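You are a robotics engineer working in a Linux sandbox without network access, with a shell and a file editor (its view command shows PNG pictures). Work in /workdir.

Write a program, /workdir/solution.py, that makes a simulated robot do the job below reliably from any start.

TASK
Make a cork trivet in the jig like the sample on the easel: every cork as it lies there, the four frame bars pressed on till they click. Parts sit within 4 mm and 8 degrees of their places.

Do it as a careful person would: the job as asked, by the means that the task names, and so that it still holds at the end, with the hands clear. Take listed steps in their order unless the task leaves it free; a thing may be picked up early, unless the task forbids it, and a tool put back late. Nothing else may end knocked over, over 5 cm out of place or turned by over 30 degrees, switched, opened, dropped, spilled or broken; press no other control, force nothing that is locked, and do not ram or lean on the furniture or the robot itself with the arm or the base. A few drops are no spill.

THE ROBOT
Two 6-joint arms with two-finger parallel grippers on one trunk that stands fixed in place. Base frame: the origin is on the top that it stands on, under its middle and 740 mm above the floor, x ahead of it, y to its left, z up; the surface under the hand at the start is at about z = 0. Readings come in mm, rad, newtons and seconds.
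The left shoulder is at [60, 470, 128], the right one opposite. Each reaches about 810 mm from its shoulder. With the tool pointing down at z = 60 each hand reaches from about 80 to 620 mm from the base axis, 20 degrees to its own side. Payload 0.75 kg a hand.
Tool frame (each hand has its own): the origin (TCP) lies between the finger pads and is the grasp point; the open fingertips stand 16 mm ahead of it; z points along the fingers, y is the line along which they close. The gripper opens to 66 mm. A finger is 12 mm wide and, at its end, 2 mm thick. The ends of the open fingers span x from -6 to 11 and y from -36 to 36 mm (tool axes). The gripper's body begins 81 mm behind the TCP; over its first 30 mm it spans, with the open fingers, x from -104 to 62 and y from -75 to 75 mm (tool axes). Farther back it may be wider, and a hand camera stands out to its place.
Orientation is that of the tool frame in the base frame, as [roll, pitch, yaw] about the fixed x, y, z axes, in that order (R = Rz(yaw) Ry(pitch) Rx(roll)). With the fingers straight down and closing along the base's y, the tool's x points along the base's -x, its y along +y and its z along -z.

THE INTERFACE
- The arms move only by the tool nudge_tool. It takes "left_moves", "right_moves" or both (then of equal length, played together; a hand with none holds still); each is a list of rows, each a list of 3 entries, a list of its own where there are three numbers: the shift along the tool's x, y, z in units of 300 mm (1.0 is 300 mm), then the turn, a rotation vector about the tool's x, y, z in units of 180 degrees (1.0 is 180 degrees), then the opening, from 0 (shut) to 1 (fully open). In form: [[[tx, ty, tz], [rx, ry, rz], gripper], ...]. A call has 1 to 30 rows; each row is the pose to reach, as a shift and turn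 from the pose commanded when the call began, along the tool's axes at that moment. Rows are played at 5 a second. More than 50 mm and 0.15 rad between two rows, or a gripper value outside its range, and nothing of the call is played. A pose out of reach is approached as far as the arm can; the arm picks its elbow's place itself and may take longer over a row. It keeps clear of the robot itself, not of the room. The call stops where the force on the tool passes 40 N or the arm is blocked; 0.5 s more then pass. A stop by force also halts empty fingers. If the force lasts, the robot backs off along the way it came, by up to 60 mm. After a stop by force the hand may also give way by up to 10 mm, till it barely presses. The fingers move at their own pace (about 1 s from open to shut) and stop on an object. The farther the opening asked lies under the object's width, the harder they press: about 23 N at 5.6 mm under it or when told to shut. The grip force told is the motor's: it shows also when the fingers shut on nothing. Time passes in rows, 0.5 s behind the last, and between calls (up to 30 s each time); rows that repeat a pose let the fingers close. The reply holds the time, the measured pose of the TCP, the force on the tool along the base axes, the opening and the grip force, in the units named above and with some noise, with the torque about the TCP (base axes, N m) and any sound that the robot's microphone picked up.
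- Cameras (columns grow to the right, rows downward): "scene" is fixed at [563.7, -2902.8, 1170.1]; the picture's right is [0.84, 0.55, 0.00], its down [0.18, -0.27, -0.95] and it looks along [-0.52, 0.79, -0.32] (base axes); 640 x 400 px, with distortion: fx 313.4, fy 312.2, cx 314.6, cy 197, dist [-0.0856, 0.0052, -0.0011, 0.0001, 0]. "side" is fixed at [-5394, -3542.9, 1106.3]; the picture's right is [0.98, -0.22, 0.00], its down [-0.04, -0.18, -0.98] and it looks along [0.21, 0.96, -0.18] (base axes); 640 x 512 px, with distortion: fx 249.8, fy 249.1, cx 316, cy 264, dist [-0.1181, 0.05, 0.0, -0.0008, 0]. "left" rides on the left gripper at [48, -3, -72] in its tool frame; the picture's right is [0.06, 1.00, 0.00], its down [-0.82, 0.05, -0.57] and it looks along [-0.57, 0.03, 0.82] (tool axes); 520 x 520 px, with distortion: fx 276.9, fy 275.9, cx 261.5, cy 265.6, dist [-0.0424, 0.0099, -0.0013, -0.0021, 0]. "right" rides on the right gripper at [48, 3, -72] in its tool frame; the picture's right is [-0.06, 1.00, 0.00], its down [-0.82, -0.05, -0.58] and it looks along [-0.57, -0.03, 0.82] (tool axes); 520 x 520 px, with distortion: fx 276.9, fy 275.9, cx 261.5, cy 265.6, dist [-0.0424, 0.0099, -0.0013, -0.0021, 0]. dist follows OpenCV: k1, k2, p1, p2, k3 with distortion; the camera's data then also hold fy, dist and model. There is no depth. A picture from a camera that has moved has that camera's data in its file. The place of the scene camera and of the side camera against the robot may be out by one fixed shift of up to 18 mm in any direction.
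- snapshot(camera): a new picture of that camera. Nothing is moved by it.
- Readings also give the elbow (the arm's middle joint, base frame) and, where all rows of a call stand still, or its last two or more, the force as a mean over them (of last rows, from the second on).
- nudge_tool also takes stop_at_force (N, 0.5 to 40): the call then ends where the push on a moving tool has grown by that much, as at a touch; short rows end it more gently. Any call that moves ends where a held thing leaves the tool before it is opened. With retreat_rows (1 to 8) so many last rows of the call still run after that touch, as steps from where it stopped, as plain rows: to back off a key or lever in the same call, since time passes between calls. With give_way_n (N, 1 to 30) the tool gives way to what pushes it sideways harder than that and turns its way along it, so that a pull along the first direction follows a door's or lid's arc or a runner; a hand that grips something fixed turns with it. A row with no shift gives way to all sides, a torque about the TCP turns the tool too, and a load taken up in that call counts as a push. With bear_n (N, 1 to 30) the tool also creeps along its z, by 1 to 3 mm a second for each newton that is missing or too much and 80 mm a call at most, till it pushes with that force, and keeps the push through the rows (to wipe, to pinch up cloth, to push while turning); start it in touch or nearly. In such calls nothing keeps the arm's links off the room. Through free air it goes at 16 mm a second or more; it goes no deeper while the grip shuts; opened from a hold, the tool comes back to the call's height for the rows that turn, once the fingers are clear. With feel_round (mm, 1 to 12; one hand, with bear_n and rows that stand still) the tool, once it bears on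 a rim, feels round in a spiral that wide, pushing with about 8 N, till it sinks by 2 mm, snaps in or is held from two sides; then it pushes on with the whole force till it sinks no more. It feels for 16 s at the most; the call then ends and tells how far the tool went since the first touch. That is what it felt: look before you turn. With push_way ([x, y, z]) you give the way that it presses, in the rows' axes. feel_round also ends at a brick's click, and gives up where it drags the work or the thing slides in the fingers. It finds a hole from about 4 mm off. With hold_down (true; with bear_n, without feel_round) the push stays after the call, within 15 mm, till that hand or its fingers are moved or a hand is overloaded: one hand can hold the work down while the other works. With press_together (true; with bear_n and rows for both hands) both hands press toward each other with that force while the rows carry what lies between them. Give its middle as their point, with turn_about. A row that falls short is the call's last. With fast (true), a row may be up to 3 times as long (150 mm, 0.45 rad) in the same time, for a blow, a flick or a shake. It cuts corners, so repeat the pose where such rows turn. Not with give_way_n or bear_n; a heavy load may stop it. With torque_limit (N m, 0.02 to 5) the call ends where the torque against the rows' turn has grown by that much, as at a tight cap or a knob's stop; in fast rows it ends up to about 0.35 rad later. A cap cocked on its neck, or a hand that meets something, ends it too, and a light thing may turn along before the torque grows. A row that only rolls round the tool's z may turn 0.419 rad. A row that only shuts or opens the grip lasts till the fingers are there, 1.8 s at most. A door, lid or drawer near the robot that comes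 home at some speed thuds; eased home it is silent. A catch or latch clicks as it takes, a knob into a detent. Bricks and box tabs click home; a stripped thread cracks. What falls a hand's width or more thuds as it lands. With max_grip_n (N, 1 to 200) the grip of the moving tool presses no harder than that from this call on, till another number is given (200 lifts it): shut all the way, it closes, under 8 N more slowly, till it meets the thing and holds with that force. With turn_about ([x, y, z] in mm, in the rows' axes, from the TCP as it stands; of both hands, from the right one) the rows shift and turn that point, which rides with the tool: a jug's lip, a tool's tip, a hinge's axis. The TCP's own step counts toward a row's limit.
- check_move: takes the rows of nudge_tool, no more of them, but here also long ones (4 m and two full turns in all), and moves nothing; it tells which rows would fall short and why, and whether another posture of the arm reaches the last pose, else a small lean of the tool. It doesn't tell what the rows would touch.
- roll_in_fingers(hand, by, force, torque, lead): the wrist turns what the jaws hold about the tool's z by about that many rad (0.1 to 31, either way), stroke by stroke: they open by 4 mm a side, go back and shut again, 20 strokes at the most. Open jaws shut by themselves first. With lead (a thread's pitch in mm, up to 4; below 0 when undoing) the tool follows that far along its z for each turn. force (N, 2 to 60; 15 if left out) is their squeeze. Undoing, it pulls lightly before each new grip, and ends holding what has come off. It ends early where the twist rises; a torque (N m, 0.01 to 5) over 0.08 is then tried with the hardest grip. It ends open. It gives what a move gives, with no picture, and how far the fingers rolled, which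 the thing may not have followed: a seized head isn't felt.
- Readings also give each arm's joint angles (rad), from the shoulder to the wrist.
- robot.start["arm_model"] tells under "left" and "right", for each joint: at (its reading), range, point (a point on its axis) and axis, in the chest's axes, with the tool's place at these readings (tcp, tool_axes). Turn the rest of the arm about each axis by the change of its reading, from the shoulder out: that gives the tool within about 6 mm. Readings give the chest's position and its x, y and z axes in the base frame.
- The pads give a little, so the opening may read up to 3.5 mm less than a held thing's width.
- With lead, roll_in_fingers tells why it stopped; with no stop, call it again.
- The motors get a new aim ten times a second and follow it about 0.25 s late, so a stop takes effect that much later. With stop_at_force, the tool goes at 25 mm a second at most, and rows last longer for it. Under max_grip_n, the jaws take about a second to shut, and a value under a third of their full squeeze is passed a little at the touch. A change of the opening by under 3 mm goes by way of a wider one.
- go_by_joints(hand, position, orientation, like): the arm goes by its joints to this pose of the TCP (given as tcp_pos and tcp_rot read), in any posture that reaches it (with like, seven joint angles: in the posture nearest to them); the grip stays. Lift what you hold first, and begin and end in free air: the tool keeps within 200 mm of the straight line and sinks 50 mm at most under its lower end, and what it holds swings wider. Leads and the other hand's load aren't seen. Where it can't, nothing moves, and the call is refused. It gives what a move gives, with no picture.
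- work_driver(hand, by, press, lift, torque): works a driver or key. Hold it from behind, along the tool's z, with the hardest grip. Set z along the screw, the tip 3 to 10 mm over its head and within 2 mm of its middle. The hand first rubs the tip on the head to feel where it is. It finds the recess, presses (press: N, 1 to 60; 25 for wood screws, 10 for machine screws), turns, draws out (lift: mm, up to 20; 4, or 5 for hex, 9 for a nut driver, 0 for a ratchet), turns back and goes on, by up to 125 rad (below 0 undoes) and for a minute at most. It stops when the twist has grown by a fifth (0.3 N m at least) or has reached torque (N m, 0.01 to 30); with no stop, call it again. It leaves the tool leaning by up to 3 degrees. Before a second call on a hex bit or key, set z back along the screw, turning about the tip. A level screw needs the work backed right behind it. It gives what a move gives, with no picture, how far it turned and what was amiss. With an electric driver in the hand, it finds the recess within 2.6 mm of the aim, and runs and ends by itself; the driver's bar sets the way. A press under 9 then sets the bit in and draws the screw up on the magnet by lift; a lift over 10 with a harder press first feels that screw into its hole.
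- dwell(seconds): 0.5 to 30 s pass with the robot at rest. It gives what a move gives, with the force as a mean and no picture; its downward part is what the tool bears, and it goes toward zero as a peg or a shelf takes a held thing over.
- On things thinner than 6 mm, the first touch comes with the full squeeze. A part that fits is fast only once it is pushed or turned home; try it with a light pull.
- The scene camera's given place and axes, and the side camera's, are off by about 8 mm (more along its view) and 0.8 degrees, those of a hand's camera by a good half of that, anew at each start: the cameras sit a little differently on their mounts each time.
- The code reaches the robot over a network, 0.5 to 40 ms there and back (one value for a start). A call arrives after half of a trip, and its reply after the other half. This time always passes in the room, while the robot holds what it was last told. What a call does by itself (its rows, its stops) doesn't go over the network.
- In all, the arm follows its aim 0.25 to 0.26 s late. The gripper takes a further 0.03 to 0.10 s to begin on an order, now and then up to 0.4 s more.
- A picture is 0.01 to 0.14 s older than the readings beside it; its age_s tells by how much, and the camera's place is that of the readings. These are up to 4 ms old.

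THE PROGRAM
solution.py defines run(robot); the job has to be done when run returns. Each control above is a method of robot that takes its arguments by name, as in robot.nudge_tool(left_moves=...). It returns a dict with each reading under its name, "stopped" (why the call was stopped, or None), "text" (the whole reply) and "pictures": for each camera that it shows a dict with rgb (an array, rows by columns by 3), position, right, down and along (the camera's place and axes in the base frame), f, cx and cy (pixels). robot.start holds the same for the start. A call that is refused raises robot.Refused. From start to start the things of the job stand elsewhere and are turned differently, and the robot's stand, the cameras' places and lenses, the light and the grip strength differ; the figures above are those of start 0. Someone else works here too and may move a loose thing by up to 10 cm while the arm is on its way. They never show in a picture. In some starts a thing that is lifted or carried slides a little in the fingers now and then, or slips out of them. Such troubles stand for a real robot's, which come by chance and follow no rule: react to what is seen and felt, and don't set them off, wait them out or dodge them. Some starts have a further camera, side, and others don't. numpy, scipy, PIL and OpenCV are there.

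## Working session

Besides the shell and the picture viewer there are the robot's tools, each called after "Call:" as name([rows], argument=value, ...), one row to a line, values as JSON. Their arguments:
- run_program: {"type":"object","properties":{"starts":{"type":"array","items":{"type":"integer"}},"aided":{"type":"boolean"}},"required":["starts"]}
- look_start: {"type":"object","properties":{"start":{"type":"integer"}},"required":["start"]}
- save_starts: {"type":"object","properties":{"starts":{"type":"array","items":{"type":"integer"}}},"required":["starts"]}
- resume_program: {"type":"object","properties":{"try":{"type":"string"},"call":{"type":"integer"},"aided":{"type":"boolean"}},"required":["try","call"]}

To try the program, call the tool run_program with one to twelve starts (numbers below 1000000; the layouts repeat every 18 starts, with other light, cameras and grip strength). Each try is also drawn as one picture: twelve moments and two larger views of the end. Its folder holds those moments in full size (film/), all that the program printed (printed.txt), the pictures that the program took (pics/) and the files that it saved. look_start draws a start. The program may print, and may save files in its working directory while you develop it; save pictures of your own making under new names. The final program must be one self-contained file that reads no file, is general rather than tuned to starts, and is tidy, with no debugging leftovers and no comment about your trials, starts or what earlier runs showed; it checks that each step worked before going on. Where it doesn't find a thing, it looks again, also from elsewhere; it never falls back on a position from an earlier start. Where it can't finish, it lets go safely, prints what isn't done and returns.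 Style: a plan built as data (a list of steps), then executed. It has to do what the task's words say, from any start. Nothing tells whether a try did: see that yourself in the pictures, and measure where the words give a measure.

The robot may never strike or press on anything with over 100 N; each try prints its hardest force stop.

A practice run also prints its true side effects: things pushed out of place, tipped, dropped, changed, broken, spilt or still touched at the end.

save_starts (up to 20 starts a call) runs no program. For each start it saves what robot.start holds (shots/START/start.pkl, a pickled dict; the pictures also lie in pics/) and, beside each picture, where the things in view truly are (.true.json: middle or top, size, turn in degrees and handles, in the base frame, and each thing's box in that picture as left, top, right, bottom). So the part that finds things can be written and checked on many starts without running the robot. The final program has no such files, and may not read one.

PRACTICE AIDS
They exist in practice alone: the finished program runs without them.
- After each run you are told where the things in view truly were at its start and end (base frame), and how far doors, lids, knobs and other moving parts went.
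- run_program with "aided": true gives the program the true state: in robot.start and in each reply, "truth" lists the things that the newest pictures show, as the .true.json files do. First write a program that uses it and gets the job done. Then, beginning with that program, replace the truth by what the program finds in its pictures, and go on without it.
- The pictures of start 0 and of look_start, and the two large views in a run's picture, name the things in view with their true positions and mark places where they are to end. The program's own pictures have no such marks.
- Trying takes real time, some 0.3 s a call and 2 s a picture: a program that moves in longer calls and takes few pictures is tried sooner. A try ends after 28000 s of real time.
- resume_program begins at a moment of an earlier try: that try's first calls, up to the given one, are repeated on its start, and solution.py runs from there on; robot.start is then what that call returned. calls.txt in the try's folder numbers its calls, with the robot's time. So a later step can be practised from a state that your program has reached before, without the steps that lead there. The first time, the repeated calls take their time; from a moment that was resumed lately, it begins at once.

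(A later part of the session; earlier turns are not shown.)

```bash
cd /workdir && cat src/p6*.py src/p7*.py
```

```text
# ---------------------------------------------------------------------------- finding things

CORKS, BARS = ("pale", "red"), ("long", "short")
CORK_RADIUS, CORK_HALF, CORK_RING = 12.0, 22.0, 16.8
CAP_RADIUS, HOLE_RADIUS = 12.2, 3.6
PEG_PLACE = {"long": 58.0, "short": 36.0}
HALF_SIZE = {"pale": (12, 22, 12), "red": (12, 22, 12), "gold": (13, 13, 13.5), "long": (78, 9, 8), "short": (59.5, 9, 8)}
REST_HEIGHT = {"pale": 18.0, "red": 18.0, "gold": 13.5, "long": 8.0, "short": 8.0}
SURE_ENOUGH, LIKELY = 0.4, 0.55         # the share of edges, and the score, above which a part is believed
# The corks' places on the board, quarter by quarter from the outer to the inner groove.
# A cork's axis is the y of its frame, and here it points out to the frame bar; so does a bar's y.
GROOVES = [quarter @ shift(across, 37, 20) for quarter in QUARTERS for across in (47.6, 22.8, -1.9)]
BAR_PLACES = [quarter @ shift(69, 0, 16) @ turn(z=-np.pi / 2) for quarter in QUARTERS]
GOLD_PLACE = planar(0, 0, np.pi / 4, 21.5)


@dataclass(eq=False)
class Part:
    """A cork or a frame bar. The fingers close along the y of its frame."""
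    kind: str
    pose: np.ndarray
    score: float = 1.0                  # how well the pictures bear it out

    @property
    def place(self):
        return self.pose[:3, 3]

    @property
    def width(self):
        return 2 * HALF_SIZE[self.kind][1]

    def corners(self, margin=0.0):
        return apply(self.pose, box_points(*[[-half - margin, half + margin] for half in HALF_SIZE[self.kind]]))

    def covers(self, points, margin):
        return np.all(np.abs(apply(inverse(self.pose), points)[..., :2]) < np.add(HALF_SIZE[self.kind][:2], margin), -1)

    def overlaps(self, other):
        return self.covers(other.place, 7) or other.covers(self.place, 7)


class TopView:
    """The colours that some pictures show on level planes over a part of the table."""

    def __init__(self, pictures, low, high, step, hidden=None):
        self.pictures, self.step = pictures, step
        self.places = grid(np.arange(low[0], high[0], step), np.arange(low[1], high[1], step), [0])[:, :, 0]
        self.pixels, self.maps, self.seen = {}, {}, []
        for picture in pictures:
            seen = picture.colours["seen"].copy()
            if hidden is not None:
                cover(seen, picture, hidden)
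            self.seen.append(seen / picture.pose[2, 3] ** 2)

    def map(self, colour, heights):
        """How surely each place has this colour at all of these heights."""
        if (colour, heights) not in self.maps:
            total, weights = 0, 1e-30
            for k, picture in enumerate(self.pictures):
                for z in heights:
                    if (k, z) not in self.pixels:
                        self.pixels[k, z] = picture.project(self.places + [0, 0, z])
                value = np.min([sample(picture.colours[colour], self.pixels[k, z]) for z in heights], axis=0)
                weight = np.min([sample(self.seen[k], self.pixels[k, z]) for z in heights], axis=0)
                weight = weight * (picture.pose[2, 3] / norm(self.places - picture.pose[:3, 3])) ** 4
                total, weights = total + value * weight, weights + weight
            self.maps[colour, heights] = (total / weights).astype(np.float32)
        return self.maps[colour, heights]

    def at(self, values, points):
        """A map's values at these points."""
        return sample(values, (points - self.places[0, 0])[..., 1::-1] / self.step)

    def score(self, pattern, yaw):
        """How well a pattern of (weight, colour, heights, points) fits at each place."""
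        score = 0
        for weight, colour, heights, points in pattern:
            cells = np.round(apply(turn(z=yaw), points)[:, :2] / self.step).astype(int)
            half = np.abs(cells).max()
            kernel = np.zeros((2 * half + 1,) * 2, np.float32)
            np.add.at(kernel, tuple((cells + half).T), weight / len(cells))
            score = score + cv2.filter2D(self.map(colour, heights), -1, kernel, borderType=cv2.BORDER_CONSTANT)
        return score

    def search(self, pattern, yaws, least):
        """The score and pose of each place where the pattern fits best locally, the best first."""
        scores = np.array([cv2.GaussianBlur(self.score(pattern, yaw), (0, 0), 0.8) for yaw in yaws])
        best = scores.max(0)
        peaks = np.argwhere((best > least) & (best >= cv2.dilate(best, np.ones((7, 7)))))
        found = [(best[i, j], planar(*self.places[i, j, :2], yaws[scores[:, i, j].argmax()])) for i, j in peaks]
        return sorted(found, key=lambda hit: -hit[0])


def cover(mask, picture, corners):
    """Blanks out what a convex thing with these corners hides in a picture."""
    pairs = np.array(list(itertools.combinations(corners, 2)))
    pixels = picture.project(pairs[:, :1] + np.linspace(0, 1, 12)[:, None] * (pairs[:, 1:] - pairs[:, :1]))
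    pixels = pixels[pixels[..., 0] > -999]
    if len(pixels) > 2:
        cv2.fillConvexPoly(mask, cv2.convexHull(pixels.astype(np.int32)), 0)


def strips(xs, ys):
    """Points filling a rectangle and its mirror images."""
    points = box_points(np.arange(xs[0], xs[1] + 0.1), np.arange(ys[0], ys[1] + 0.1), [0])
    return np.vstack([points * [sx, sy, 1] for sx in (-1, 1) for sy in (-1, 1)])


def ring(inner, outer):
    points = strips((0, outer), (0, outer))
    return points[(norm(points) >= inner) & (norm(points) <= outer)]


def cork_pattern(colour):
    return [(1, colour, (11, 21), strips((0, 9), (0, 19))),
            (-0.5, colour, (11, 21), strips((14, 20), (0, 19))), (-0.5, colour, (11, 21), strips((0, 9), (25, 31)))]


def bar_pattern(half):
    return [(0.3, "brown", (2, 14), strips((0, half - 4), (0, 6))), (0.1, "warm", (2, 14), strips((0, half - 16), (0, 6))),
            (0.3, "warm", (2, 14), strips((half - 16, half - 4), (0, 6))), (0.3, "table", (8,), strips((0, half), (15, 22))),
            (-0.9, "warm", (2, 14), strips((0, half), (13, 20))), (-0.5, "cork", (14,), strips((0, half - 4), (0, 6))),
            (-0.5, "warm", (2, 14), strips((half + 3, half + 15), (0, 6)))]


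def sample_frame(easel):
    return easel @ shift(z=SAMPLE_HEIGHT) @ turn(y=-SAMPLE_LEAN)


def easel_pattern():
    """Level strips of the label, the sample's frame bars and its corks."""
    pattern = []
    for weight, colour, up, out, across in [
            (0.15, "white", 95, 0, (0, 85)), (0.15, "white", 127, 0, (0, 85)), (0.1, "brown", 69, 24, (0, 75)),
            (0.1, "brown", -69, 24, (0, 75)), (0.1, "cork", 30, 30, (0, 55)), (0.1, "cork", -30, 30, (0, 55)),
            (0.15, "brown", 30, 24, (64, 74)), (0.15, "brown", -30, 24, (64, 74)),
            (-0.3, "white", 111, 0, (98, 115)), (-0.2, "white", 82, 0, (0, 85))]:
        x, _, z = apply(sample_frame(np.eye(4)), [up, 0, out])
        pattern.append((weight, colour, (round(z),), strips((0, 1), across) + [x, 0, 0]))
    return pattern


PATTERNS = {
    "pale": cork_pattern("pale"), "red": cork_pattern("red"),
    "long": bar_pattern(HALF_SIZE["long"][0]), "short": bar_pattern(HALF_SIZE["short"][0]),
    "gold": [(0.6, "warm", (4, 24), ring(0, 10)), (0.6, "gold", (25,), ring(0, 10)), (-0.9, "warm", (4, 24), ring(16, 24))]}
EASEL_CORNERS = np.vstack([box_points([-78, 102], [-100, 100], [0]), box_points([-78], [-100, 100], [45]),
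                           box_points([10], [-100, 100], [180]), box_points([75, 102], [-100, 100], [202])])


def find_easel(pictures):
    """The easel's pose, from a coarse search before the robot and then a fine one."""
    pose = planar(500, 0, 0)
    for reach, step, turns in (((350, 500), 6, range(-60, 61, 6)), (150, 2, range(-8, 9))):
        view = TopView(pictures, pose[:2, 3] - reach, pose[:2, 3] + reach, step)
        hits = view.search(easel_pattern(), yaw_of(pose) + np.radians(turns), 0.45)
        if not hits:
            raise Trouble("the sample is not to be seen")
        pose = hits[0][1]
    return pose


def read_sample(pictures, easel):
    """The colour of the cork in each groove of the sample, or None where that is not plain."""
    votes = np.zeros((len(GROOVES), 3))
    for picture in pictures:
        frame = sample_frame(easel)
        if unit(picture.pose[:3, 3] - frame[:3, 3]) @ frame[:3, 2] > 0.7:
            pixels = picture.project([apply(frame @ groove, box_points([-4, 0, 4], [-10, -5, 0, 5, 10], [10]))
                                      for groove in GROOVES])
            votes += np.transpose([sample(picture.colours[name], pixels).mean(1) for name in ("pale", "red", "seen")])
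    return [None if max(pale, red) < max(0.5, 0.5 * seen) else "pale" if pale > red else "red" for pale, red, seen in votes]


def read_pegs(pictures, board):
    """The kind of bar for each side of the board: the pegs of a long one stand farther apart."""
    choices, votes = [BARS * 2, BARS[::-1] * 2], np.zeros(2)
    for picture in pictures:
        blue = np.log(picture.rgb[..., 2] + 20)
        busy = norm(np.dstack(np.gradient(blue))) * picture.colours["seen"] * picture.colours["warm"]
        for k, kinds in enumerate(choices):
            pegs = [apply(board @ place @ shift(s * PEG_PLACE[kind]), box_points(*[range(-3, 4)] * 3))
                    for kind, place in zip(kinds, BAR_PLACES) for s in (-1, 1)]
            votes[k] += sample(busy, picture.project(pegs)).sum()
    LOG("pegs", votes)  # dev
    return choices[votes.argmax()]


def find_table(pictures, middle, hidden):
    """How far the table goes ahead and to each side, and which of these edges have a wall."""
    view = TopView(pictures, middle - [300, 850], middle + [650, 850], 6, hidden)
    edges, walls = [], []
    for way in np.array([(1, 0), (0, 1), (0, -1)]):
        out, along = view.places[..., :2] @ way, (view.places[..., :2] - middle) @ way[::-1]
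        band, axis = np.abs(along) < (450 if way[0] else 220), int(way[0] != 0)
        table, wall, seen = ((view.map(name, (0,)) * band).sum(axis) for name in ("table", "wall", "seen"))
        out = out.mean(axis)
        table_end = out[table > np.maximum(0.3 * seen, 8)].max()
        beyond = (out > table_end + 10) & (out < table_end + 80)
        edges.append((way, table_end))
        if wall[beyond].sum() >= 0.7 * seen[beyond].sum():
            walls.append(edges[-1])
    return edges, walls


def find_parts(view, kinds, least):
    """The parts of these kinds that score at least this much in a top view, the best first."""
    found, kept = [], []
    for kind in kinds:
        ends = box_points([-HALF_SIZE[kind][0] - 8, HALF_SIZE[kind][0] + 8], [0], [0])
        for score, pose in view.search(PATTERNS[kind], [0.0] if kind == "gold" else np.radians(np.arange(0, 180, 6)), least):
            if kind in BARS and view.at(view.map("seen", (8,)), apply(pose, ends)).min() < 0.5:
                score = min(score, LIKELY)      # its length is not certain
            found.append(Part(kind, raised(pose, REST_HEIGHT[kind]), score))
    for part in sorted(found, key=lambda part: -part.score):
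        if not any(part.overlaps(other) for other in kept):
            kept.append(part)
    return kept


# ---------------------------------------------------------------------------- measuring parts

def arc(centre, first, second, radius, span, outward, kind, count):
    """Edge rows along a circle's arc about its first axis; a number for outward means along the radius."""
    angles = np.linspace(-span, span, count)[:, None]
    radial = np.cos(angles) * first + np.sin(angles) * second
    tangent = np.cos(angles) * second - np.sin(angles) * first
    outward = outward * radial if np.isscalar(outward) else np.tile(outward, (count, 1))
    return np.c_[centre + radius * radial, tangent, outward, np.full(count, kind)]


def cork_outline(eye):
    """A lying cork's sides (kinds 0 and 1), the rims of its ends (2 and 3) and its two dark rings (4 and 5)."""
    flat = eye * [1, 0, 1]
    towards, cosine = unit(flat), min(CORK_RADIUS / norm(flat), 0.9)
    sideways = np.cross([0, 1, 0], towards)
    edges = []
    for k, s in enumerate((-1, 1)):
        normal, along = cosine * towards + s * np.sqrt(1 - cosine ** 2) * sideways, np.array([0, s, 0])
        edges += [edge(CORK_RADIUS * normal - 20 * along, CORK_RADIUS * normal + 20 * along, normal, k, 1.5),
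                  arc(CORK_HALF * along, towards, sideways, CORK_RADIUS - 0.5, 1.0, along, 2 + k, 10),
                  arc((CORK_RING - 1) * along, towards, sideways, CORK_RADIUS, 0.9, along, 4 + k, 12),
                  arc((CORK_RING + 1) * along, towards, sideways, CORK_RADIUS, 0.9, -along, 4 + k, 12)]
    return np.vstack(edges)


def gold_outline(eye):
    """The near (kind 0) and the far rim (1) of the gold cap."""
    towards = unit(eye * [1, 1, 0])
    sideways = np.cross([0, 0, 1], towards)
    return np.vstack([arc([0, 0, 11.5], s * towards, sideways, CAP_RADIUS, 1.45, 1, k, 24) for k, s in enumerate((1, -1))])


def bar_outline(kind, eye):
    """A bar's silhouette along its sides (kinds 0 and 1) and across its ends (2 and 3), and its holes (4 and 5)."""
    x, y, z = HALF_SIZE[kind]
    edges = []
    for k, s in enumerate((-1, 1)):
        side, end = (-z if s * eye[1] > y else z), (-z if s * eye[0] > x else z)
        edges += [edge((2 - x, s * y, side), (x - 2, s * y, side), (0, s, 0), k, 2.5),
                  edge((s * x, 1.5 - y, end), (s * x, y - 1.5, end), (s, 0, 0), 2 + k, 1.2),
                  arc([s * PEG_PLACE[kind], 0, z], np.eye(3)[0], np.eye(3)[1], HOLE_RADIUS, 2.9, -1, 4 + k, 14)]
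    return np.vstack(edges)


def contrast(inside, outside, step):
    """The strength of a step: its change of hue, and a little of its change of brightness."""
    change = step / (inside + outside + 20)
    brightness = change.mean(-1)
    return norm(change - brightness[..., None]) + 0.3 * np.abs(brightness)


def judge_pale(inside, outside, step, kinds):
    red, green, blue = np.moveaxis(inside, -1, 0)
    strength = np.where(kinds < 4, contrast(inside, outside, step), -0.3 * step[..., 0] / (red + outside[..., 0]))
    return strength, (green > 0.6 * red) & (green < 1.12 * red) & (blue < 0.97 * green) & (strength > 0.012)


def judge_red(inside, outside, step, kinds):
    change = step / (inside + outside + 20)
    strength = change[..., 1] - (change[..., 0] + change[..., 2]) / 2
    return strength, (inside[..., 2] > 0.9 * inside[..., 1]) & (inside[..., 1] < 0.75 * inside[..., 0]) & (strength > 0.02)


def judge_gold(inside, outside, step, kinds):
    change = step / (inside + outside + 20)
    strength = change[..., 2] - change[..., :2].mean(-1)
    return strength, (inside[..., 2] < 0.55 * inside[..., 1]) & (strength > 0.02)


def judge_bar(inside, outside, step, kinds):
    red, green, blue = np.moveaxis(inside, -1, 0)
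    strength = contrast(inside, outside, step)
    return strength, (green > 0.42 * red) & (green < 0.85 * red) & (blue < 1.02 * green) & (strength > 0.03)


OUTLINES = dict(pale=cork_outline, red=cork_outline, gold=gold_outline,
                long=partial(bar_outline, "long"), short=partial(bar_outline, "short"))
JUDGES = dict(pale=judge_pale, red=judge_red, gold=judge_gold, long=judge_bar, short=judge_bar)


def sureness(kind, fit):
    """The least share found of the groups of edges that together tell this kind of part."""
    groups = [(0,), (1,)] if kind == "gold" else [(4,), (5,)] if kind in CORKS else [(0, 1), (2, 3), (4, 5)]
    return min(fit.share(*group) for group in groups)


def measure(picture, kind, guesses, doubt, without=()):
    """A part's pose in the camera's frame, near one of the guessed ones; None if it is not there."""
    def outline(eye):
        edges = OUTLINES[kind](eye)
        return edges[~np.isin(edges[:, 9], without)]

    fits = []
    for guess in guesses:
        fits.append(fit_edges(picture, guess, outline, JUDGES[kind], doubt, (7, 4, 2)))
        if fits[-1].share(*range(6)) > 0.75 and sureness(kind, fits[-1]) > 0.6:
            break
    best = max(fits, key=lambda fit: fit.matched.sum() * (sureness(kind, fit) > SURE_ENOUGH))
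    LOG("  measure", kind, len(fits), np.array([best.share(k) for k in np.unique(best.kinds)]), to_twist(inverse(guesses[0]) @ best.pose))  # dev
    return best.pose if sureness(kind, best) > SURE_ENOUGH else None


def measure_lying(picture, part):
    """The exact pose of a part that was seen lying about here, or None."""
    cork = part.kind in CORKS
    doubt = [3, 3, 3 if cork else 1.5, 1e-3, 1e-3, 1e-3 if part.kind == "gold" else 0.1]
    nearby = [shift()] + [shift(z=-6)] * cork + [shift(*way) for way in ((4, 0), (-4, 0), (0, 4), (0, -4))]
    pose = measure(picture, part.kind, [inverse(picture.pose) @ part.pose @ offset for offset in nearby], doubt)
    return None if pose is None else picture.pose @ pose


def measure_held(picture, load):
    """The pose of the held part in the fingertips' frame, or None if it is not seen there."""
    tips = inverse(picture.arm.mount()) @ TIPS
    slid = [shift(x, 0, z) @ load.pose for x, z in ((0, 0), (4, 0), (-4, 0), (0, 4), (9, 0), (-9, 0))]
    if load.kind in BARS:
        slid += [turn(y=pitch) @ pose for pose in slid[:3] for pitch in (0.12, -0.12, 0.25, -0.25)]
    doubt = [3, 0.7, 2, 0.02, 0.08, 0.02] if load.kind in BARS else [3, 0.7, 1.5, 1e-3, 1e-3, 1e-3]
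    pose = measure(picture, load.kind, [tips @ pose for pose in slid], doubt, (2, 3) * (load.kind in CORKS))
    return None if pose is None else inverse(tips) @ pose


def measure_board(picture, guess, bars, doubt=1.0):
    """The pose of the board with these bars on it, as a close picture shows it: it has play in the jig."""
    clear, load = 1 - picture.fingers, picture.arm.load
    if load is not None:
        cover(clear, picture, apply(picture.arm.pose, load.corners(1.5)))
    fit = fit_edges(picture, inverse(picture.pose) @ guess, partial(board_outline, bars=bars, jig=False), judge_board,
                    doubt * np.array([2, 2, 1.2, 0.006, 0.006, 0.008]), (3 + 6 * doubt, 4, 2), clear)
    LOG("  board", fit.count(0), fit.count(1), to_twist(inverse(guess) @ picture.pose @ fit.pose), np.diag(fit.information)[:2] ** 0.5)  # dev
    return picture.pose @ fit.pose if fit.matched.sum() >= 15 else guess


def measure_seated(picture, kind, place):
    """The pose of a part that should be at this place on the board, or None if it is not about there."""
    if kind in CORKS:
        doubt, ways, without = [0.5, 3, 0.7, 1e-3, 1e-3, 0.03], [(0, y) for y in (0, 4, -4)], range(4)
    else:
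        doubt, ways, without = [1.5, 1.5, 1.5, 1e-3, 0.02 if kind in BARS else 1e-3, 0.01], [(0, 0)], ()
    pose = measure(picture, kind, [inverse(picture.pose) @ place @ shift(*way) for way in ways], doubt, without)
    return None if pose is None else picture.pose @ pose
```

```bash
cd /workdir && cat src/p8*.py src/dev.py sm.py
```

```text
# ---------------------------------------------------------------------------- choosing grips

HOVER = 48.0
TILTS = (0, 0.15, -0.15, 0.3, -0.3, 0.45, -0.45, 0.6, -0.6)
LEANS = (0, 0.12, -0.12, 0.24, -0.24, 0.36, -0.36)
HALF_TURNS = (np.eye(4), turn(z=np.pi))
# A bar is held near its top and off its middle, where a cork's round side leaves room for a finger.
BAR_GRIP = shift(-30, 0, 2.5)
FINGER_ROOM = 11.0                      # by this much the fingers open wider than the part they take
AWKWARD = 2.0


@dataclass
class Move:
    """How one arm takes a part to a goal."""
    cost: float
    arm: Arm
    part: Part
    grip: np.ndarray                    # the fingertips' pose on the part as it lies
    held: np.ndarray                    # the part's pose in the fingers once they are shut
    goal: np.ndarray
    final: bool

    @property
    def taking(self):
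        return self.part.pose @ self.grip


def alike(kind, pose, turns):
    """The poses in which a part looks the same as in this one."""
    rolls = TILTS if kind in CORKS else (0,)
    return [pose @ spin @ turn(y=roll) for spin in turns for roll in rolls]


def ways_to_lie(kind, pose):
    return alike(kind, pose, [turn(z=k * np.pi / 6) for k in range(12)] if kind == "gold" else HALF_TURNS)


def ways_to_sit(kind, pose):
    return alike(kind, pose, QUARTERS if kind == "gold" else HALF_TURNS if kind in CORKS else HALF_TURNS[:1])


@cache
def grips(kind):
    """The fingertips' poses in a part's frame. In the last of a bar's, the camera sees only a part of it."""
    if kind in CORKS:
        return [DOWN @ shift(z=3)]
    places = [shift(z=4)] if kind == "gold" else [BAR_GRIP @ half for half in HALF_TURNS]
    return [place @ DOWN @ turn(y=tilt) for place in places for tilt in TILTS]


def angle_between(a, b):
    return norm(to_twist(inverse(a) @ b)[3:])


class Planner:
    """Finds the arm and the grip for a move, and a spot to stop at where one move will not do.

    Ways to take or to put a part are dicts: for an arm and the number of a grip, they give
    the least effort and the hand's pose that has it.
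    """

    def __init__(self, room, loose):
        self.room, self.loose = room, loose
        self.failures = []              # the arms and poses at which something went wrong

    def effort(self, arm, pose, opening):
        """How awkward it is to come down on this pose of the hand; infinite where it cannot be done."""
        room = self.room.room_at(arm, pose, 0.02, opening)
        if room > 6:
            room = min(room, self.room.room_at(arm, raised(pose, HOVER), 0.02))
        if room <= 6:
            return np.inf
        q = arm.joints_for(pose)
        failures = sum(arm is other and norm((pose - failed)[:2, 3]) < 20 and angle_between(pose, failed) < 0.25
                       for other, failed in self.failures)
        return 4 * (1 + pose[2, 2]) + max(0, 1 - room / 25) + 1.5 * max(0, 1 - q[2]) + 0.03 * abs(q[5]) + 0.7 * failures

    def effort_to_take(self, arm, part, hand):
        """The effort of a pose at which the open fingers must also miss the table and the other parts."""
        opening = part.width + FINGER_ROOM
        fingers = apply(hand, box_points([-5, 5], [-opening / 2 - 2, opening / 2 + 2], [0]))
        effort = self.effort(arm, hand, opening) if fingers[:, 2].min() > 1.5 else np.inf
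        if np.isfinite(effort):
            effort += 3 * sum(other is not part and other.covers(fingers, 1).any() for other in self.loose)
        return effort

    def takes(self, part, keys, leans=LEANS):
        """The ways to take a part. Where the hand must lean sideways, the pads square the part up."""
        ways, holds = {}, grips(part.kind)
        for (arm, k), lean in itertools.product(keys, leans):
            if ways.get((arm, k), [np.inf])[0] > 0.5 + 3 * abs(lean):
                for pose in ways_to_lie(part.kind, part.pose):
                    hand = pose @ holds[k] @ turn(x=lean)
                    effort = self.effort_to_take(arm, part, hand) + 3 * abs(lean)
                    if effort < ways.get((arm, k), [np.inf])[0]:
                        ways[arm, k] = effort, hand
        return ways

    def puts(self, kind, poses, keys):
        ways, holds = {}, grips(kind)
        for (arm, k), pose in itertools.product(keys, poses):
            effort = self.effort(arm, pose @ holds[k], 2 * HALF_SIZE[kind][1] + FINGER_ROOM) + 0.6 * (k >= len(TILTS))
            if effort < ways.get((arm, k), [np.inf])[0]:
                ways[arm, k] = effort, pose @ holds[k]
        return ways

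    @staticmethod
    def join(part, takes, puts, final):
        """The best move from these ways to take and to put, or None."""
        moves = []
        for arm, k in [key for key in takes if key in puts]:
            (to_take, taking), (to_put, putting), held = takes[arm, k], puts[arm, k], inverse(grips(part.kind)[k])
            moves.append(Move(to_take + to_put * (1.5 if final else 1), arm, part, inverse(part.pose) @ taking, held, putting @ held, final))
        return min(moves, key=lambda move: move.cost, default=None)

    def first_move(self, part, goal, free_spots):
        """The move that takes a part to its goal or, failing that, to a spot from which it can get there."""
        kind = part.kind
        keys = list(itertools.product(self.room.arms, range(len(grips(kind)))))
        puts = self.puts(kind, ways_to_sit(kind, goal), keys)
        move = self.join(part, self.takes(part, puts), puts, True)
        if move is not None and move.cost < AWKWARD:
            return move
        takes = self.takes(part, keys)

        def awkwardness(spot):
            reach = [min(abs(norm(arm.shoulder[:2] - spot[:2, 3]) - 420) for arm, _ in ways) for ways in (takes, puts)]
            return 3 * max(reach) + norm(spot[:2, 3] - part.place[:2]) + norm(spot[:2, 3] - goal[:2, 3])

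        options = [] if move is None else [(move.cost - 1.0, move)]
        for spot in sorted(free_spots(kind), key=awkwardness)[:400] if takes and puts else []:
            there = Part(kind, spot)
            onward = self.join(there, self.takes(there, puts, [0]), puts, True)
            first = onward and self.join(part, takes, self.puts(kind, alike(kind, spot, HALF_TURNS), takes), False)
            if first:
                options.append((first.cost + onward.cost, first))
            if len(options) >= 8:
                break
        return min(options, key=lambda option: option[0], default=(0, None))[1]

    def nearest_spot(self, arm, spots):
        """The nearest of these spots at which the arm can lay down its load as it holds it."""
        for spot in sorted(spots, key=lambda spot: norm((spot - arm.pose)[:2, 3])):
            for pose in alike(arm.load.kind, spot, HALF_TURNS):
                if self.effort(arm, pose @ inverse(arm.load.pose), FULL_OPENING) < AWKWARD:
                    return pose
        raise Trouble("there is no room to lay the part down")

    def pressing(self, point, active):
        """The arm and the pose with which to press on a point."""
        poses = [hand_pose(point, k * np.pi / 6, tilt) for k in range(12) for tilt in TILTS[:5]]
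        costs = {(arm, k): self.effort(arm, pose, 0) + (0.1 * angle_between(arm.pose, pose) if arm is active else 1)
                 for arm in self.room.arms for k, pose in enumerate(poses)}
        arm, k = min(costs, key=costs.get)
        if np.isinf(costs[arm, k]):
            raise Trouble("neither arm can press there")
        return arm, poses[k]


# ---- development only
import pickle as _pickle, traceback as _tb, time as _time
class Recorder:
    def __init__(s,robot): s._r=robot; s.start=robot.start; s.Refused=robot.Refused; s.calls=[]; s.notes=[]; s.log=[]; s.truth=robot.start.get('truth'); s.clock=0
    def __getattr__(s,name):
        def call(**kw):
            try: r=getattr(s._r,name)(**kw)
            except s.Refused as e: s.calls.append((name,kw,('refused',str(e)))); LOG('REFUSED',name,str(e)[:200]); raise
            keep={k:v for k,v in r.items() if k!='pictures'}
            keep['pictures']={c:{a:(b if a!='rgb' else cv2.imencode('.png',b)[1]) for a,b in p.items()} for c,p in r.get('pictures',{}).items()}
            s.calls.append((name,kw,keep)); s.truth=r.get('truth',s.truth); s.clock=r.get('clock',s.clock)
            if r.get('stopped'): LOG('STOPPED',r['stopped'][:200])
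            for l in (r.get('text') or '').splitlines():
                if any(w in l for w in ('sound','heard','leant','click','thud')): LOG('TEXT',l[:200])
            return r
        return call
    def save(s):
        _pickle.dump(dict(start={k:v for k,v in s.start.items() if k!='pictures'},calls=s.calls,notes=s.notes),open('rec.pkl','wb'))
        open('log.txt','w').write('\n'.join(s.log)+'\n')
def LOG(*a):
    REC.log.append(f'[{len(REC.calls)-1} {REC.clock:.0f}s] '+' '.join(f'{x:.2f}' if isinstance(x,(float,np.floating)) else str(x) for x in a))
def NOTE(tag,**k): REC.notes.append(dict(call=len(REC.calls)-1,tag=tag,**k))
def run(robot):
    global REC
    REC=Recorder(robot); np.set_printoptions(precision=2,suppress=True,linewidth=200); t=_time.time()
    try: dev_main(REC)
    except Exception: print(_tb.format_exc()[-1200:])
    finally: LOG('real',_time.time()-t,'cpu',_time.process_time()); REC.save()
# dev: short summary of runs
import sys,glob,re
for d in sorted(glob.glob(f'/workdir/runs/{sys.argv[1]}*'),key=lambda d:(d.split('_')[0],int(d.split('start')[1]))):
    try: L=open(d+'/log.txt').read().splitlines()
    except Exception: print(d,'no log'); continue
    print('==',d.split('/')[-1],L[-1])
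    step=''
    for l in L:
        if 'STEP' in l: step=l.split('STEP')[1].strip()
        if re.search('TROUBLE|REFUSED|STOPPED|pop|thud|replan|plan ',l): print('  ',l[:170],'|',step[:45])
    dn=[l for l in L if '  down' in l and '] [' in l.split('down')[1]]
    print('   bar downs',' '.join(l.split('down ')[1].split('] [')[0]+']' for l in dn))
    print('   press',' '.join(l.split('press ')[1].split()[0]+':'+l.split()[-1] for l in L if '  press' in l))
```

```bash
cd /workdir && cat src/p9*.py
```

```text
# ---------------------------------------------------------------------------- the job

MOST_TRIES = 5
ON_PEGS = 12.0                          # a bar less high than this over its seat has the pegs in its holes


@dataclass
class Step:
    """One thing to do: a method of the job and, for most, a kind of part and its pose on the board."""
    action: str
    name: str
    kind: str = None
    place: np.ndarray = None
    done: bool = False
    tries: int = 0


def make_plan(colours, bars):
    """The corks, the inner ones last so that the fingers have room; then the frame, the short bars first."""
    quarters, sides = ("far left", "near left", "near right", "far right"), ("far", "left", "near", "right")
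    plan = [Step("put", f"laying the {row} cork of the {quarters[k]} quarter", colours[3 * k + n], GROOVES[3 * k + n])
            for n, row in ((1, "middle"), (0, "outer"), (2, "inner")) for k in range(4)]
    plan += [Step("put", "standing the gold-capped cork", "gold", GOLD_PLACE), Step("inspect", "checking the corks")]
    order = sorted(range(4), key=lambda k: bars[k] == "long")
    plan += [Step("put", f"setting the {sides[k]} bar on its pegs", bars[k], BAR_PLACES[k]) for k in order]
    plan += [Step("press", f"pressing the {sides[k]} bar home", bars[k], BAR_PLACES[k]) for k in order[::-1]]
    return plan + [Step("count_clicks", "hearing all four bars click"), Step("inspect", "checking the trivet")]


def sits_well(kind, offset):
    """Whether a part at this pose, taken from its place, can stay as it is."""
    x, y, z = offset[:3, 3]
    if kind in CORKS:
        return abs(x) < 3 and -1.8 < y < 5.5 and abs(z) < 3 and abs(yaw_of(offset)) < 0.1
    if kind in BARS:
        return np.hypot(x, y) < 3.5 and height_of_holes(kind, offset) < ON_PEGS
    return np.hypot(x, y) < 3.5 and abs(z) < 4


def height_of_holes(kind, offset):
    return apply(offset, box_points([-PEG_PLACE[kind], PEG_PLACE[kind]], [0], [0]))[:, 2].max()


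class Job:
    def __init__(self, robot):
        self.arms = [Arm(robot, side) for side in ("left", "right")]
        self.calibration = Calibration(self.arms)
        self.room = Room(self.arms)
        self.loose = []                 # the parts last seen lying about
        self.planner = Planner(self.room, self.loose)
        self.plan = [Step("get_ready", "finding the jig, the sample and the parts")]
        self.active = None              # the arm at work; the other one is parked
        self.table = None               # the table's least and greatest x and y
        self.overview = None
        self.mishaps = []               # where the hand was when something went wrong

    @property
    def board(self):
        return self.calibration.board

    @property
    def hidden(self):
        return apply(self.room.easel, EASEL_CORNERS)

    @property
    def clicks(self):
        return sum(arm.clicks for arm in self.arms)

    @property
    def seated(self):
        """The steps whose parts are on the board."""
        return [step for step in self.plan if step.action == "put" and step.done]

    def bars(self, *more):
        """The bars on the board, and those of more steps, in the board's frame."""
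        return [Part(step.kind, step.place) for step in self.seated + list(more) if step.kind in BARS]

    def off_board(self, part):
        return np.abs(apply(inverse(self.board), part.place)[:2]).max() > BOARD_HALF + 5

    # ------------------------------------------------------------------------ moving and looking

    def park(self, arm):
        self.room.travel(arm, hand_pose((330, arm.outward * 400, 280)))

    def travel(self, arm, pose):
        if self.active not in (None, arm):
            self.park(self.active)
        self.active = arm
        self.room.travel(arm, pose)

    def pictures_from(self, arm, poses):
        """Pictures from those of these poses that the arm can get to."""
        for pose in poses:
            if pose is not None and self.room.room_at(arm, pose) > 10:
                with suppress(Trouble):
                    arm.grip = 1.0
                    self.travel(arm, pose)
                    yield Picture(arm)

    def pictures_of(self, arm, point, distance, angles):
        """Pictures of a point with the hand at these yaws (towards its own side) and tilts."""
        return self.pictures_from(arm, (self.room.viewpoint(arm, point, distance, [arm.outward * yaw], tilt)
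                                        for yaw, tilt in angles))

    def overhead_pictures(self, arm):
        return self.pictures_from(arm, [hand_pose((290, arm.outward * 240, 490), 0, tilt) @ shift(z=215)
                                        for tilt in (0.5, 0.05, -0.4)])

    def arms_for(self, point):
        """Both arms, the one that is handier for this point first."""
        return sorted(self.arms, key=lambda arm: norm(arm.shoulder[:2] - point[:2]) - 150 * (arm is self.active))

    # ------------------------------------------------------------------------ getting ready

    def calibrate(self, arm):
        """Looks at the fingers, and at the board from above and from three sides; returns the pictures."""
        pictures = []
        above = [hand_pose((x, arm.outward * y, 270)) for x, y in ((270, 70), (330, 20), (220, 20), (300, 160))]
        for picture in self.pictures_from(arm, above):
            pictures.append(picture)
            if self.calibration.see_fingers(picture) & self.calibration.see_board(picture):
                break
        if not self.calibration.sightings_by(arm):
            raise Trouble("the board is not to be seen")
        angles = ((-1.5, 0), (-0.7, -0.2), (0.9, 0.1), (0.3, -0.2), (-1.1, 0.2), (0, 0.2), (-2.0, 0))
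        for picture in self.pictures_of(arm, self.board[:3, 3], 278, angles):
            pictures.append(picture)
            if self.calibration.see_board(picture) and self.calibration.sightings_by(arm) >= 4:
                return pictures
        raise Trouble("the board is seen from too few sides")

    def get_ready(self, step):
        """Calibrates both arms, maps the table, reads the sample and draws up the rest of the plan."""
        for arm in self.arms:
            with suppress(Trouble):
                arm.slide(raised(arm.pose, max(0, 280 - arm.pose[2, 3])), 30)
            self.park(arm)
        pictures, close = [], []
        for arm in self.arms:
            pictures += self.overhead_pictures(arm)
            self.calibration.see_fingers(pictures[-2])
            pictures += self.calibrate(arm)
        self.room.easel = find_easel(pictures)
        edges, self.room.walls = find_table(pictures, self.board[:2, 3], self.hidden)
        self.table = (-80, 20 - edges[2][1]), (edges[0][1], edges[1][1])
        for arm in self.arms[::-1]:
            for picture in self.pictures_of(arm, self.board[:3, 3], 105, ((-0.2, 0.1), (-1.5, 0.1))):
                self.calibration.see_board(picture)
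                close.append(picture)
        self.room.easel = find_easel(pictures)
        self.take_stock(pictures)
        self.plan += make_plan(self.read_colours(pictures), read_pegs(close, self.board))
        LOG("plan", "".join(step.kind[0] for step in self.plan if step.kind), self.board[:2, 3], self.room.easel[:2, 3])  # dev

    def read_colours(self, pictures):
        """The sample's colours; while any is in doubt, the hands look at it from before its face."""
        middle = sample_frame(self.room.easel)[:3, 3]
        angles = [(yaw + np.pi, tilt) for tilt in (0, 0.3) for yaw in (0.4, -0.4)] + [(0, -0.9), (0.4, -0.9)]
        more = (picture for arm in self.arms_for(middle) for picture in self.pictures_of(arm, middle, 220, angles))
        while None in (colours := read_sample(pictures, self.room.easel)):
            pictures = pictures + [next(more, None)]
            if pictures[-1] is None:
                raise Trouble("the sample cannot be made out")
        return colours

    # ------------------------------------------------------------------------ keeping track of the parts

    def note(self, view):
        """Notes the parts that a view shows off the board, in place of those noted there before."""
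        parts = [part for part in find_parts(view, PATTERNS, 0.48) if self.off_board(part)]
        for part in parts:
            known = [other for other in self.loose if other.overlaps(part)]
            if part.score > LIKELY or all(other.score < part.score for other in known):
                self.loose[:] = [other for other in self.loose if other not in known] + [part]
        LOG("  noted", " ".join(f"{p.kind[0]}({p.place[0]:.0f},{p.place[1]:.0f}){100 * p.score:.0f}" for p in parts))  # dev

    def take_stock(self, pictures):
        self.overview = TopView(pictures, *self.table, 3, self.hidden)
        self.note(self.overview)

    def view_around(self, picture, point, reach):
        return TopView([picture], point[:2] - reach, point[:2] + reach, 2.0, self.hidden)

    def search(self):
        """Looks over the table bit by bit: where things went wrong, then all of it from above, then closer."""
        (near, right), (far, left) = self.table
        for point in self.mishaps[::-1][:2]:
            yield self.look_at(point)
        yield self.take_stock([picture for arm in self.arms for picture in self.overhead_pictures(arm)])
        for y, x in itertools.product(np.linspace(right + 130, left - 130, 5), (far - 130, (near + far) / 2, near + 150)):
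            yield self.look_at(np.array([x, y, 0]))

    def look_at(self, point):
        angles = [(yaw, tilt) for tilt in (0, -0.5) for yaw in (0, -1.5, 1.5, np.pi)]
        pictures = (picture for arm in self.arms_for(point) for picture in self.pictures_of(arm, point, 250, angles))
        for picture in itertools.islice(pictures, 2):
            self.note(self.view_around(picture, point, 220))

    def candidate(self, kind, goal):
        """The nearest part of this kind that is known; where none is, it is searched for."""
        for _ in itertools.chain([None], self.search()):
            parts = [part for part in self.loose if part.kind == kind]
            if parts:
                return min(parts, key=lambda part: (self.off_board(part), part.score <= LIKELY, norm(part.place - goal[:3, 3])))
        raise Trouble("no such part is to be found")

    def free_spots(self, kind):
        """Poses on the table with room for such a part and the fingers."""
        view, (x, y, z) = self.overview, HALF_SIZE[kind]
        free = view.map("table", (0,)) > 0.6
        for part in self.loose:
            free &= ~part.covers(view.places, 0)
        room = cv2.distanceTransform(free.astype(np.uint8), cv2.DIST_L2, 3) * view.step
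        outline = box_points(np.linspace(-x, x, 5), [-y, y], [0])
        spots = [planar(*place, z) for place in box_points(range(60, 520, 24), range(-400, 401, 24), np.arange(6) * np.pi / 6)]
        gaps = view.at(room, np.array([apply(spot, outline) for spot in spots])).min(1)
        return [spot for spot, gap in zip(spots, gaps) if gap > 24]

    # ------------------------------------------------------------------------ taking

    def sight(self, picture, part):
        """The exact pose of a part that should lie about here, or None."""
        view = self.view_around(picture, part.place, max(HALF_SIZE[part.kind]) + 45)
        for guess in find_parts(view, [part.kind], 0.4) + [part]:
            if norm((guess.place - part.place)[:2]) < 20:
                yaw = yaw_of(part.pose) + wrap(yaw_of(guess.pose) - yaw_of(part.pose), np.pi) * (part.kind != "gold")
                pose = measure_lying(picture, Part(part.kind, planar(*guess.place[:2], yaw, part.place[2])))
                if pose is not None:
                    return pose
        return None

    def approach(self, kind, goal):
        """Brings a hand over a part of this kind, following it if it was moved; returns the move for it."""
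        for _ in range(8):
            part = self.candidate(kind, goal)
            move = self.planner.first_move(part, goal, self.free_spots)
            if move is None:
                self.loose.remove(part)
                continue
            LOG("  move", move.arm.side, move.cost, move.final, part.place, part.score)  # dev
            move.arm.grip = 1.0
            self.travel(move.arm, raised(move.taking, HOVER))
            picture = Picture(move.arm)
            NOTE("hover", kind=kind, guess=part.pose, errors=move.arm.errors.copy(), board=self.board)  # dev
            pose = self.sight(picture, part)
            if pose is None:
                self.loose.remove(part)
                self.mishaps.append(part.place)
                self.note(self.view_around(picture, part.place, 170))
                continue
            turned = angle_between(pose, part.pose) > 0.2
            part.pose, part.score = pose, 1.0
            if not turned and self.planner.effort_to_take(move.arm, part, move.taking) < move.cost + 1.5:
                return move
            LOG("  replan", turned, self.planner.effort_to_take(move.arm, part, move.taking))  # dev
        raise Trouble("no such part could be got at")

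    def take(self, move):
        arm, part = move.arm, move.part
        arm.grip = (part.width + FINGER_ROOM) / FULL_OPENING
        arm.settle(raised(move.taking, 24), 1.5, 12)
        pose = measure_lying(Picture(arm), part)
        NOTE("near", kind=part.kind, guess=part.pose, errors=arm.errors.copy(), board=self.board)  # dev
        if pose is None or norm((pose - part.pose)[:2, 3]) > 6:
            raise Trouble("the part is not where it was")
        part.pose = pose
        if arm.settle(move.taking, 1.3, 5) > 4:
            raise Trouble("the fingers do not get down to the part")
        arm.set_opening(0)
        LOG("  gripped", arm.opening, (arm.pose - move.taking)[:3, 3])  # dev
        if not -4.5 < arm.opening - part.width < 1.5:
            raise Trouble("the fingers have not closed on the part as they should")
        self.loose.remove(part)
        arm.load = Part(part.kind, move.held)
        arm.slide(raised(move.taking, HOVER), 10)
        if part.kind in BARS:
            self.see_load(arm, Picture(arm))

    # ------------------------------------------------------------------------ putting

    def see_load(self, arm, picture):
        """Checks that the hand still has its part, and notes how that lies in the fingers now."""
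        NOTE("held", kind=arm.load.kind, guess=arm.load.pose, errors=arm.errors.copy(), board=self.board)  # dev
        if arm.opening < arm.load.width - 5:
            raise Trouble("the part has slipped out of the fingers")
        pose = measure_held(picture, arm.load)
        if pose is not None:
            arm.load.pose = pose

    def aim(self, move, board=None):
        """The hand's pose with its part at the goal, and the board's pose, as the camera sees them now."""
        picture = Picture(move.arm)
        self.see_load(move.arm, picture)
        if board is None:
            board = measure_board(picture, self.board, self.bars())
        else:
            board = measure_board(picture, board, self.bars(), 0.3)
        return board @ inverse(self.board) @ move.goal @ inverse(move.arm.load.pose), board

    def let_go(self, arm):
        """Opens just enough to free the part, rises and opens wide."""
        width, arm.load = arm.load.width, None
        arm.set_opening(width + 5)
        hand = arm.pose
        arm.slide(raised(hand, 22), 5)
        arm.grip = 1.0
        arm.slide(raised(hand, HOVER), 10)
        arm.set_opening(FULL_OPENING)

    def lay_down(self, arm, spot):
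        """Lays the held part on the table."""
        self.travel(arm, raised(spot @ inverse(arm.load.pose), HOVER))
        self.see_load(arm, Picture(arm))
        kind, hand = arm.load.kind, spot @ inverse(arm.load.pose)
        arm.settle(raised(hand, 15), 2.5, 10)
        arm.slide(hand, 4)
        self.loose.append(Part(kind, planar(*spot[:2, 3], yaw_of(spot), HALF_SIZE[kind][2])))
        self.let_go(arm)

    def seat_cork(self, move, place):
        """Lowers a cork into its groove, or the gold-capped one into its hollow."""
        arm = move.arm
        self.travel(arm, raised(move.goal @ inverse(arm.load.pose), HOVER))
        hand, board = self.aim(move)
        arm.settle(raised(hand, 26), 1.5, 10)
        hand, board = self.aim(move, board)
        if arm.load.kind in CORKS:      # a little out from the groove's end wall
            hand = shift(*1.1 * (board @ place)[:3, 1]) @ hand
        arm.settle(raised(hand, 24), 0.7)
        arm.slide(raised(hand, 0.5 if arm.load.kind in CORKS else 3), 4)
        LOG("  down", (arm.pose - hand)[:3, 3])  # dev
        if (arm.pose - hand)[2, 3] > 8:
            raise Trouble("the cork does not go down into its place")

    def seat_bar(self, move, place):
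        """Brings a bar in from outside, past the corks' ends, and lowers it till the pegs are in its holes."""
        arm, hand, out = move.arm, move.goal @ inverse(move.arm.load.pose), (self.board @ place)[:3, 1]

        def beside(outward, height):
            return shift(*outward * out) @ raised(hand, height)

        self.travel(arm, raised(hand, HOVER))
        for bias in (0.2, 0.2, 0.9, -0.5, 0.2, 0.2):
            arm.slide(beside(-18, 42), 10)      # from here the bar does not hide the board's rim
            hand, board = self.aim(move)
            arm.slide(beside(6, 40), 10)
            arm.settle(beside(6, 21), 1.5, 8)
            hand, board = self.aim(move, board)
            arm.settle(beside(bias, 20), 0.5, 2)
            arm.slide(beside(bias, 11), 3, learn=False)
            LOG("  down", (inverse(board @ place) @ arm.pose @ arm.load.pose)[:3, 3], arm.reading[arm.side + "_ft_force"])  # dev
            if (arm.pose - hand)[2, 3] < 13.5:
                arm.slide(beside(bias, 8), 3, learn=False)
                self.see_load(arm, Picture(arm))
                offset = inverse(board @ place) @ arm.pose @ arm.load.pose
                LOG("  bar at", to_twist(offset), height_of_holes(arm.load.kind, offset))  # dev
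                if height_of_holes(arm.load.kind, offset) < ON_PEGS:
                    return
            arm.slide(beside(bias, 40), 6, learn=False)
        raise Trouble("the bar does not go onto its pegs")

    def check(self, step, pictures):
        """Whether a picture shows the step's part sitting well. One that sits badly is noted as loose."""
        seen = None
        for picture in pictures:
            place = measure_board(picture, self.board, self.bars(step)) @ step.place
            pose = measure_seated(picture, step.kind, place)
            NOTE("seated", kind=step.kind, guess=place, errors=picture.arm.errors.copy(), board=self.board)  # dev
            if pose is not None:
                LOG("  sits", step.name, to_twist(inverse(place) @ pose))  # dev
                if sits_well(step.kind, inverse(place) @ pose):
                    return True
                seen = pose
        if seen is not None:
            self.loose.append(Part(step.kind, seen))
        return False

    def closer_looks(self, step):
        point = (self.board @ step.place)[:3, 3]
        angles = [(yaw, 0.1) for yaw in (-0.2, -1.7, 1.3, -0.9)]
        pictures = (picture for arm in self.arms_for(point) for picture in self.pictures_of(arm, point, 80, angles))
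        return itertools.islice(pictures, 3)

    def put(self, step):
        """Fetches a part and seats it, by way of the table if no one grip will do."""
        for _ in range(4):
            move = self.approach(step.kind, self.board @ step.place)
            try:
                self.take(move)
                if move.final:
                    (self.seat_bar if step.kind in BARS else self.seat_cork)(move, step.place)
                    self.let_go(move.arm)
                    break
                self.lay_down(move.arm, move.goal)
            except Trouble:
                self.planner.failures.append((move.arm, move.arm.pose))
                raise
        else:
            raise Trouble("the part cannot be brought within reach")
        if not self.check(step, itertools.chain([Picture(move.arm)], self.closer_looks(step))):
            raise Trouble("the part is not seen sitting in its place")

    def press(self, step):
        """Presses on a bar with shut fingers until it clicks: in its middle, or on later tries beside that."""
        if not any(other.place is step.place for other in self.seated):
            raise Trouble("the bar is not on the board")
        along = (0, 0, -0.6, 0.6, 0)[step.tries - 1] * PEG_PLACE[step.kind]
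        arm, top = self.planner.pressing(apply(self.board @ step.place, [along, 0, 8]), self.active)
        arm.grip, clicks = 1.0, self.clicks
        self.travel(arm, raised(top, HOVER))
        top = measure_board(Picture(arm), self.board, self.bars()) @ inverse(self.board) @ top
        arm.set_opening(0)
        arm.settle(raised(top, 18), 1.5)
        for depth in (8, 16):
            path = arm.line(raised(top, -depth), 5)
            arm.follow(path + path[-1:], learn=False)
            LOG("  press", depth, (arm.pose - top)[:3, 3], arm.reading[arm.side + "_ft_force"], self.clicks)  # dev
            if self.clicks > clicks:
                break
        arm.slide(raised(top, HOVER), 8, learn=False)

    def count_clicks(self, step):
        if self.clicks < len(BAR_PLACES):
            for other in self.plan:
                other.done &= other.action != "press" or other.tries == MOST_TRIES
            raise Trouble(f"only {self.clicks} have clicked")

    def inspect(self, step):
        """Looks over all that is on the board; what does not sit well is to be done again."""
        arm = self.arms_for(self.board[:3, 3])[0]
        pictures = list(self.pictures_of(arm, self.board[:3, 3], 100, ((-0.2, 0.1), (-1.7, 0.1))))
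        faults = [other for other in self.seated
                  if not self.check(other, itertools.chain(pictures, self.closer_looks(other)))]
        for other in faults:
            other.done = False
        if faults:
            raise Trouble("to be done again: " + ", ".join(other.name for other in faults))

    # ------------------------------------------------------------------------ running the plan

    def recover(self):
        """Gets the working hand clear, and lays what it still holds on the table."""
        arm = self.active
        self.mishaps.append(arm.pose[:3, 3] * [1, 1, 0])
        if arm.load is not None and arm.opening < arm.load.width - 5:
            arm.load = None
        if arm.load is None and arm.grip == 0 and arm.opening > 3:
            with suppress(Trouble):
                arm.set_opening(arm.opening + 6)
        with suppress(Trouble):
            arm.slide(raised(arm.pose, max(0, 20 + HOVER - arm.pose[2, 3])), 8, learn=False)
        if arm.load is not None:
            self.lay_down(arm, self.planner.nearest_spot(arm, self.free_spots(arm.load.kind)))

    def execute(self):
        while step := next((step for step in self.plan if not step.done and step.tries < MOST_TRIES), None):
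            step.tries += 1
            LOG("STEP", step.name, step.kind)  # dev
            NOTE("state", **self.dump())  # dev
            try:
                getattr(self, step.action)(step)
                step.done = True
            except Trouble as trouble:
                print(f"Trouble with {step.name}: {trouble}.")
                LOG("TROUBLE", trouble)  # dev
                for _ in range(3):
                    with suppress(Trouble):
                        self.recover()
                        break

    def dump(self):  # dev
        return dict(errors=[a.errors.copy() for a in self.arms], band=[a.band.copy() for a in self.arms], board=self.board,  # dev
                    easel=self.room.easel, walls=self.room.walls, table=self.table, active=self.active and self.active.side,  # dev
                    loose=[(p.kind, p.pose, p.score) for p in self.loose], plan=[vars(s).copy() for s in self.plan],  # dev
                    commands=[a.command for a in self.arms], colours=[a.table_colours[-8:] for a in self.arms], mishaps=list(self.mishaps),  # dev
                    clicks=self.clicks, grips=[a.grip for a in self.arms])  # dev

    def finish(self):
        """Leaves both hands empty and clear, and tells what is not done."""
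        for arm in self.arms:
            with suppress(Trouble):
                if arm.load is not None:
                    arm.slide(raised(arm.pose, HALF_SIZE[arm.load.kind][2] + 5 - apply(arm.pose, arm.load.place)[2]), 5)
                    self.let_go(arm)
            with suppress(Trouble):
                arm.grip = 1.0
                self.park(arm)
        undone = [step.name for step in self.plan if not step.done]
        print("Not done: " + "; ".join(undone) + "." if undone else "The trivet is finished.")


def run(robot):
    job = Job(robot)
    job.execute()
    job.finish()
```

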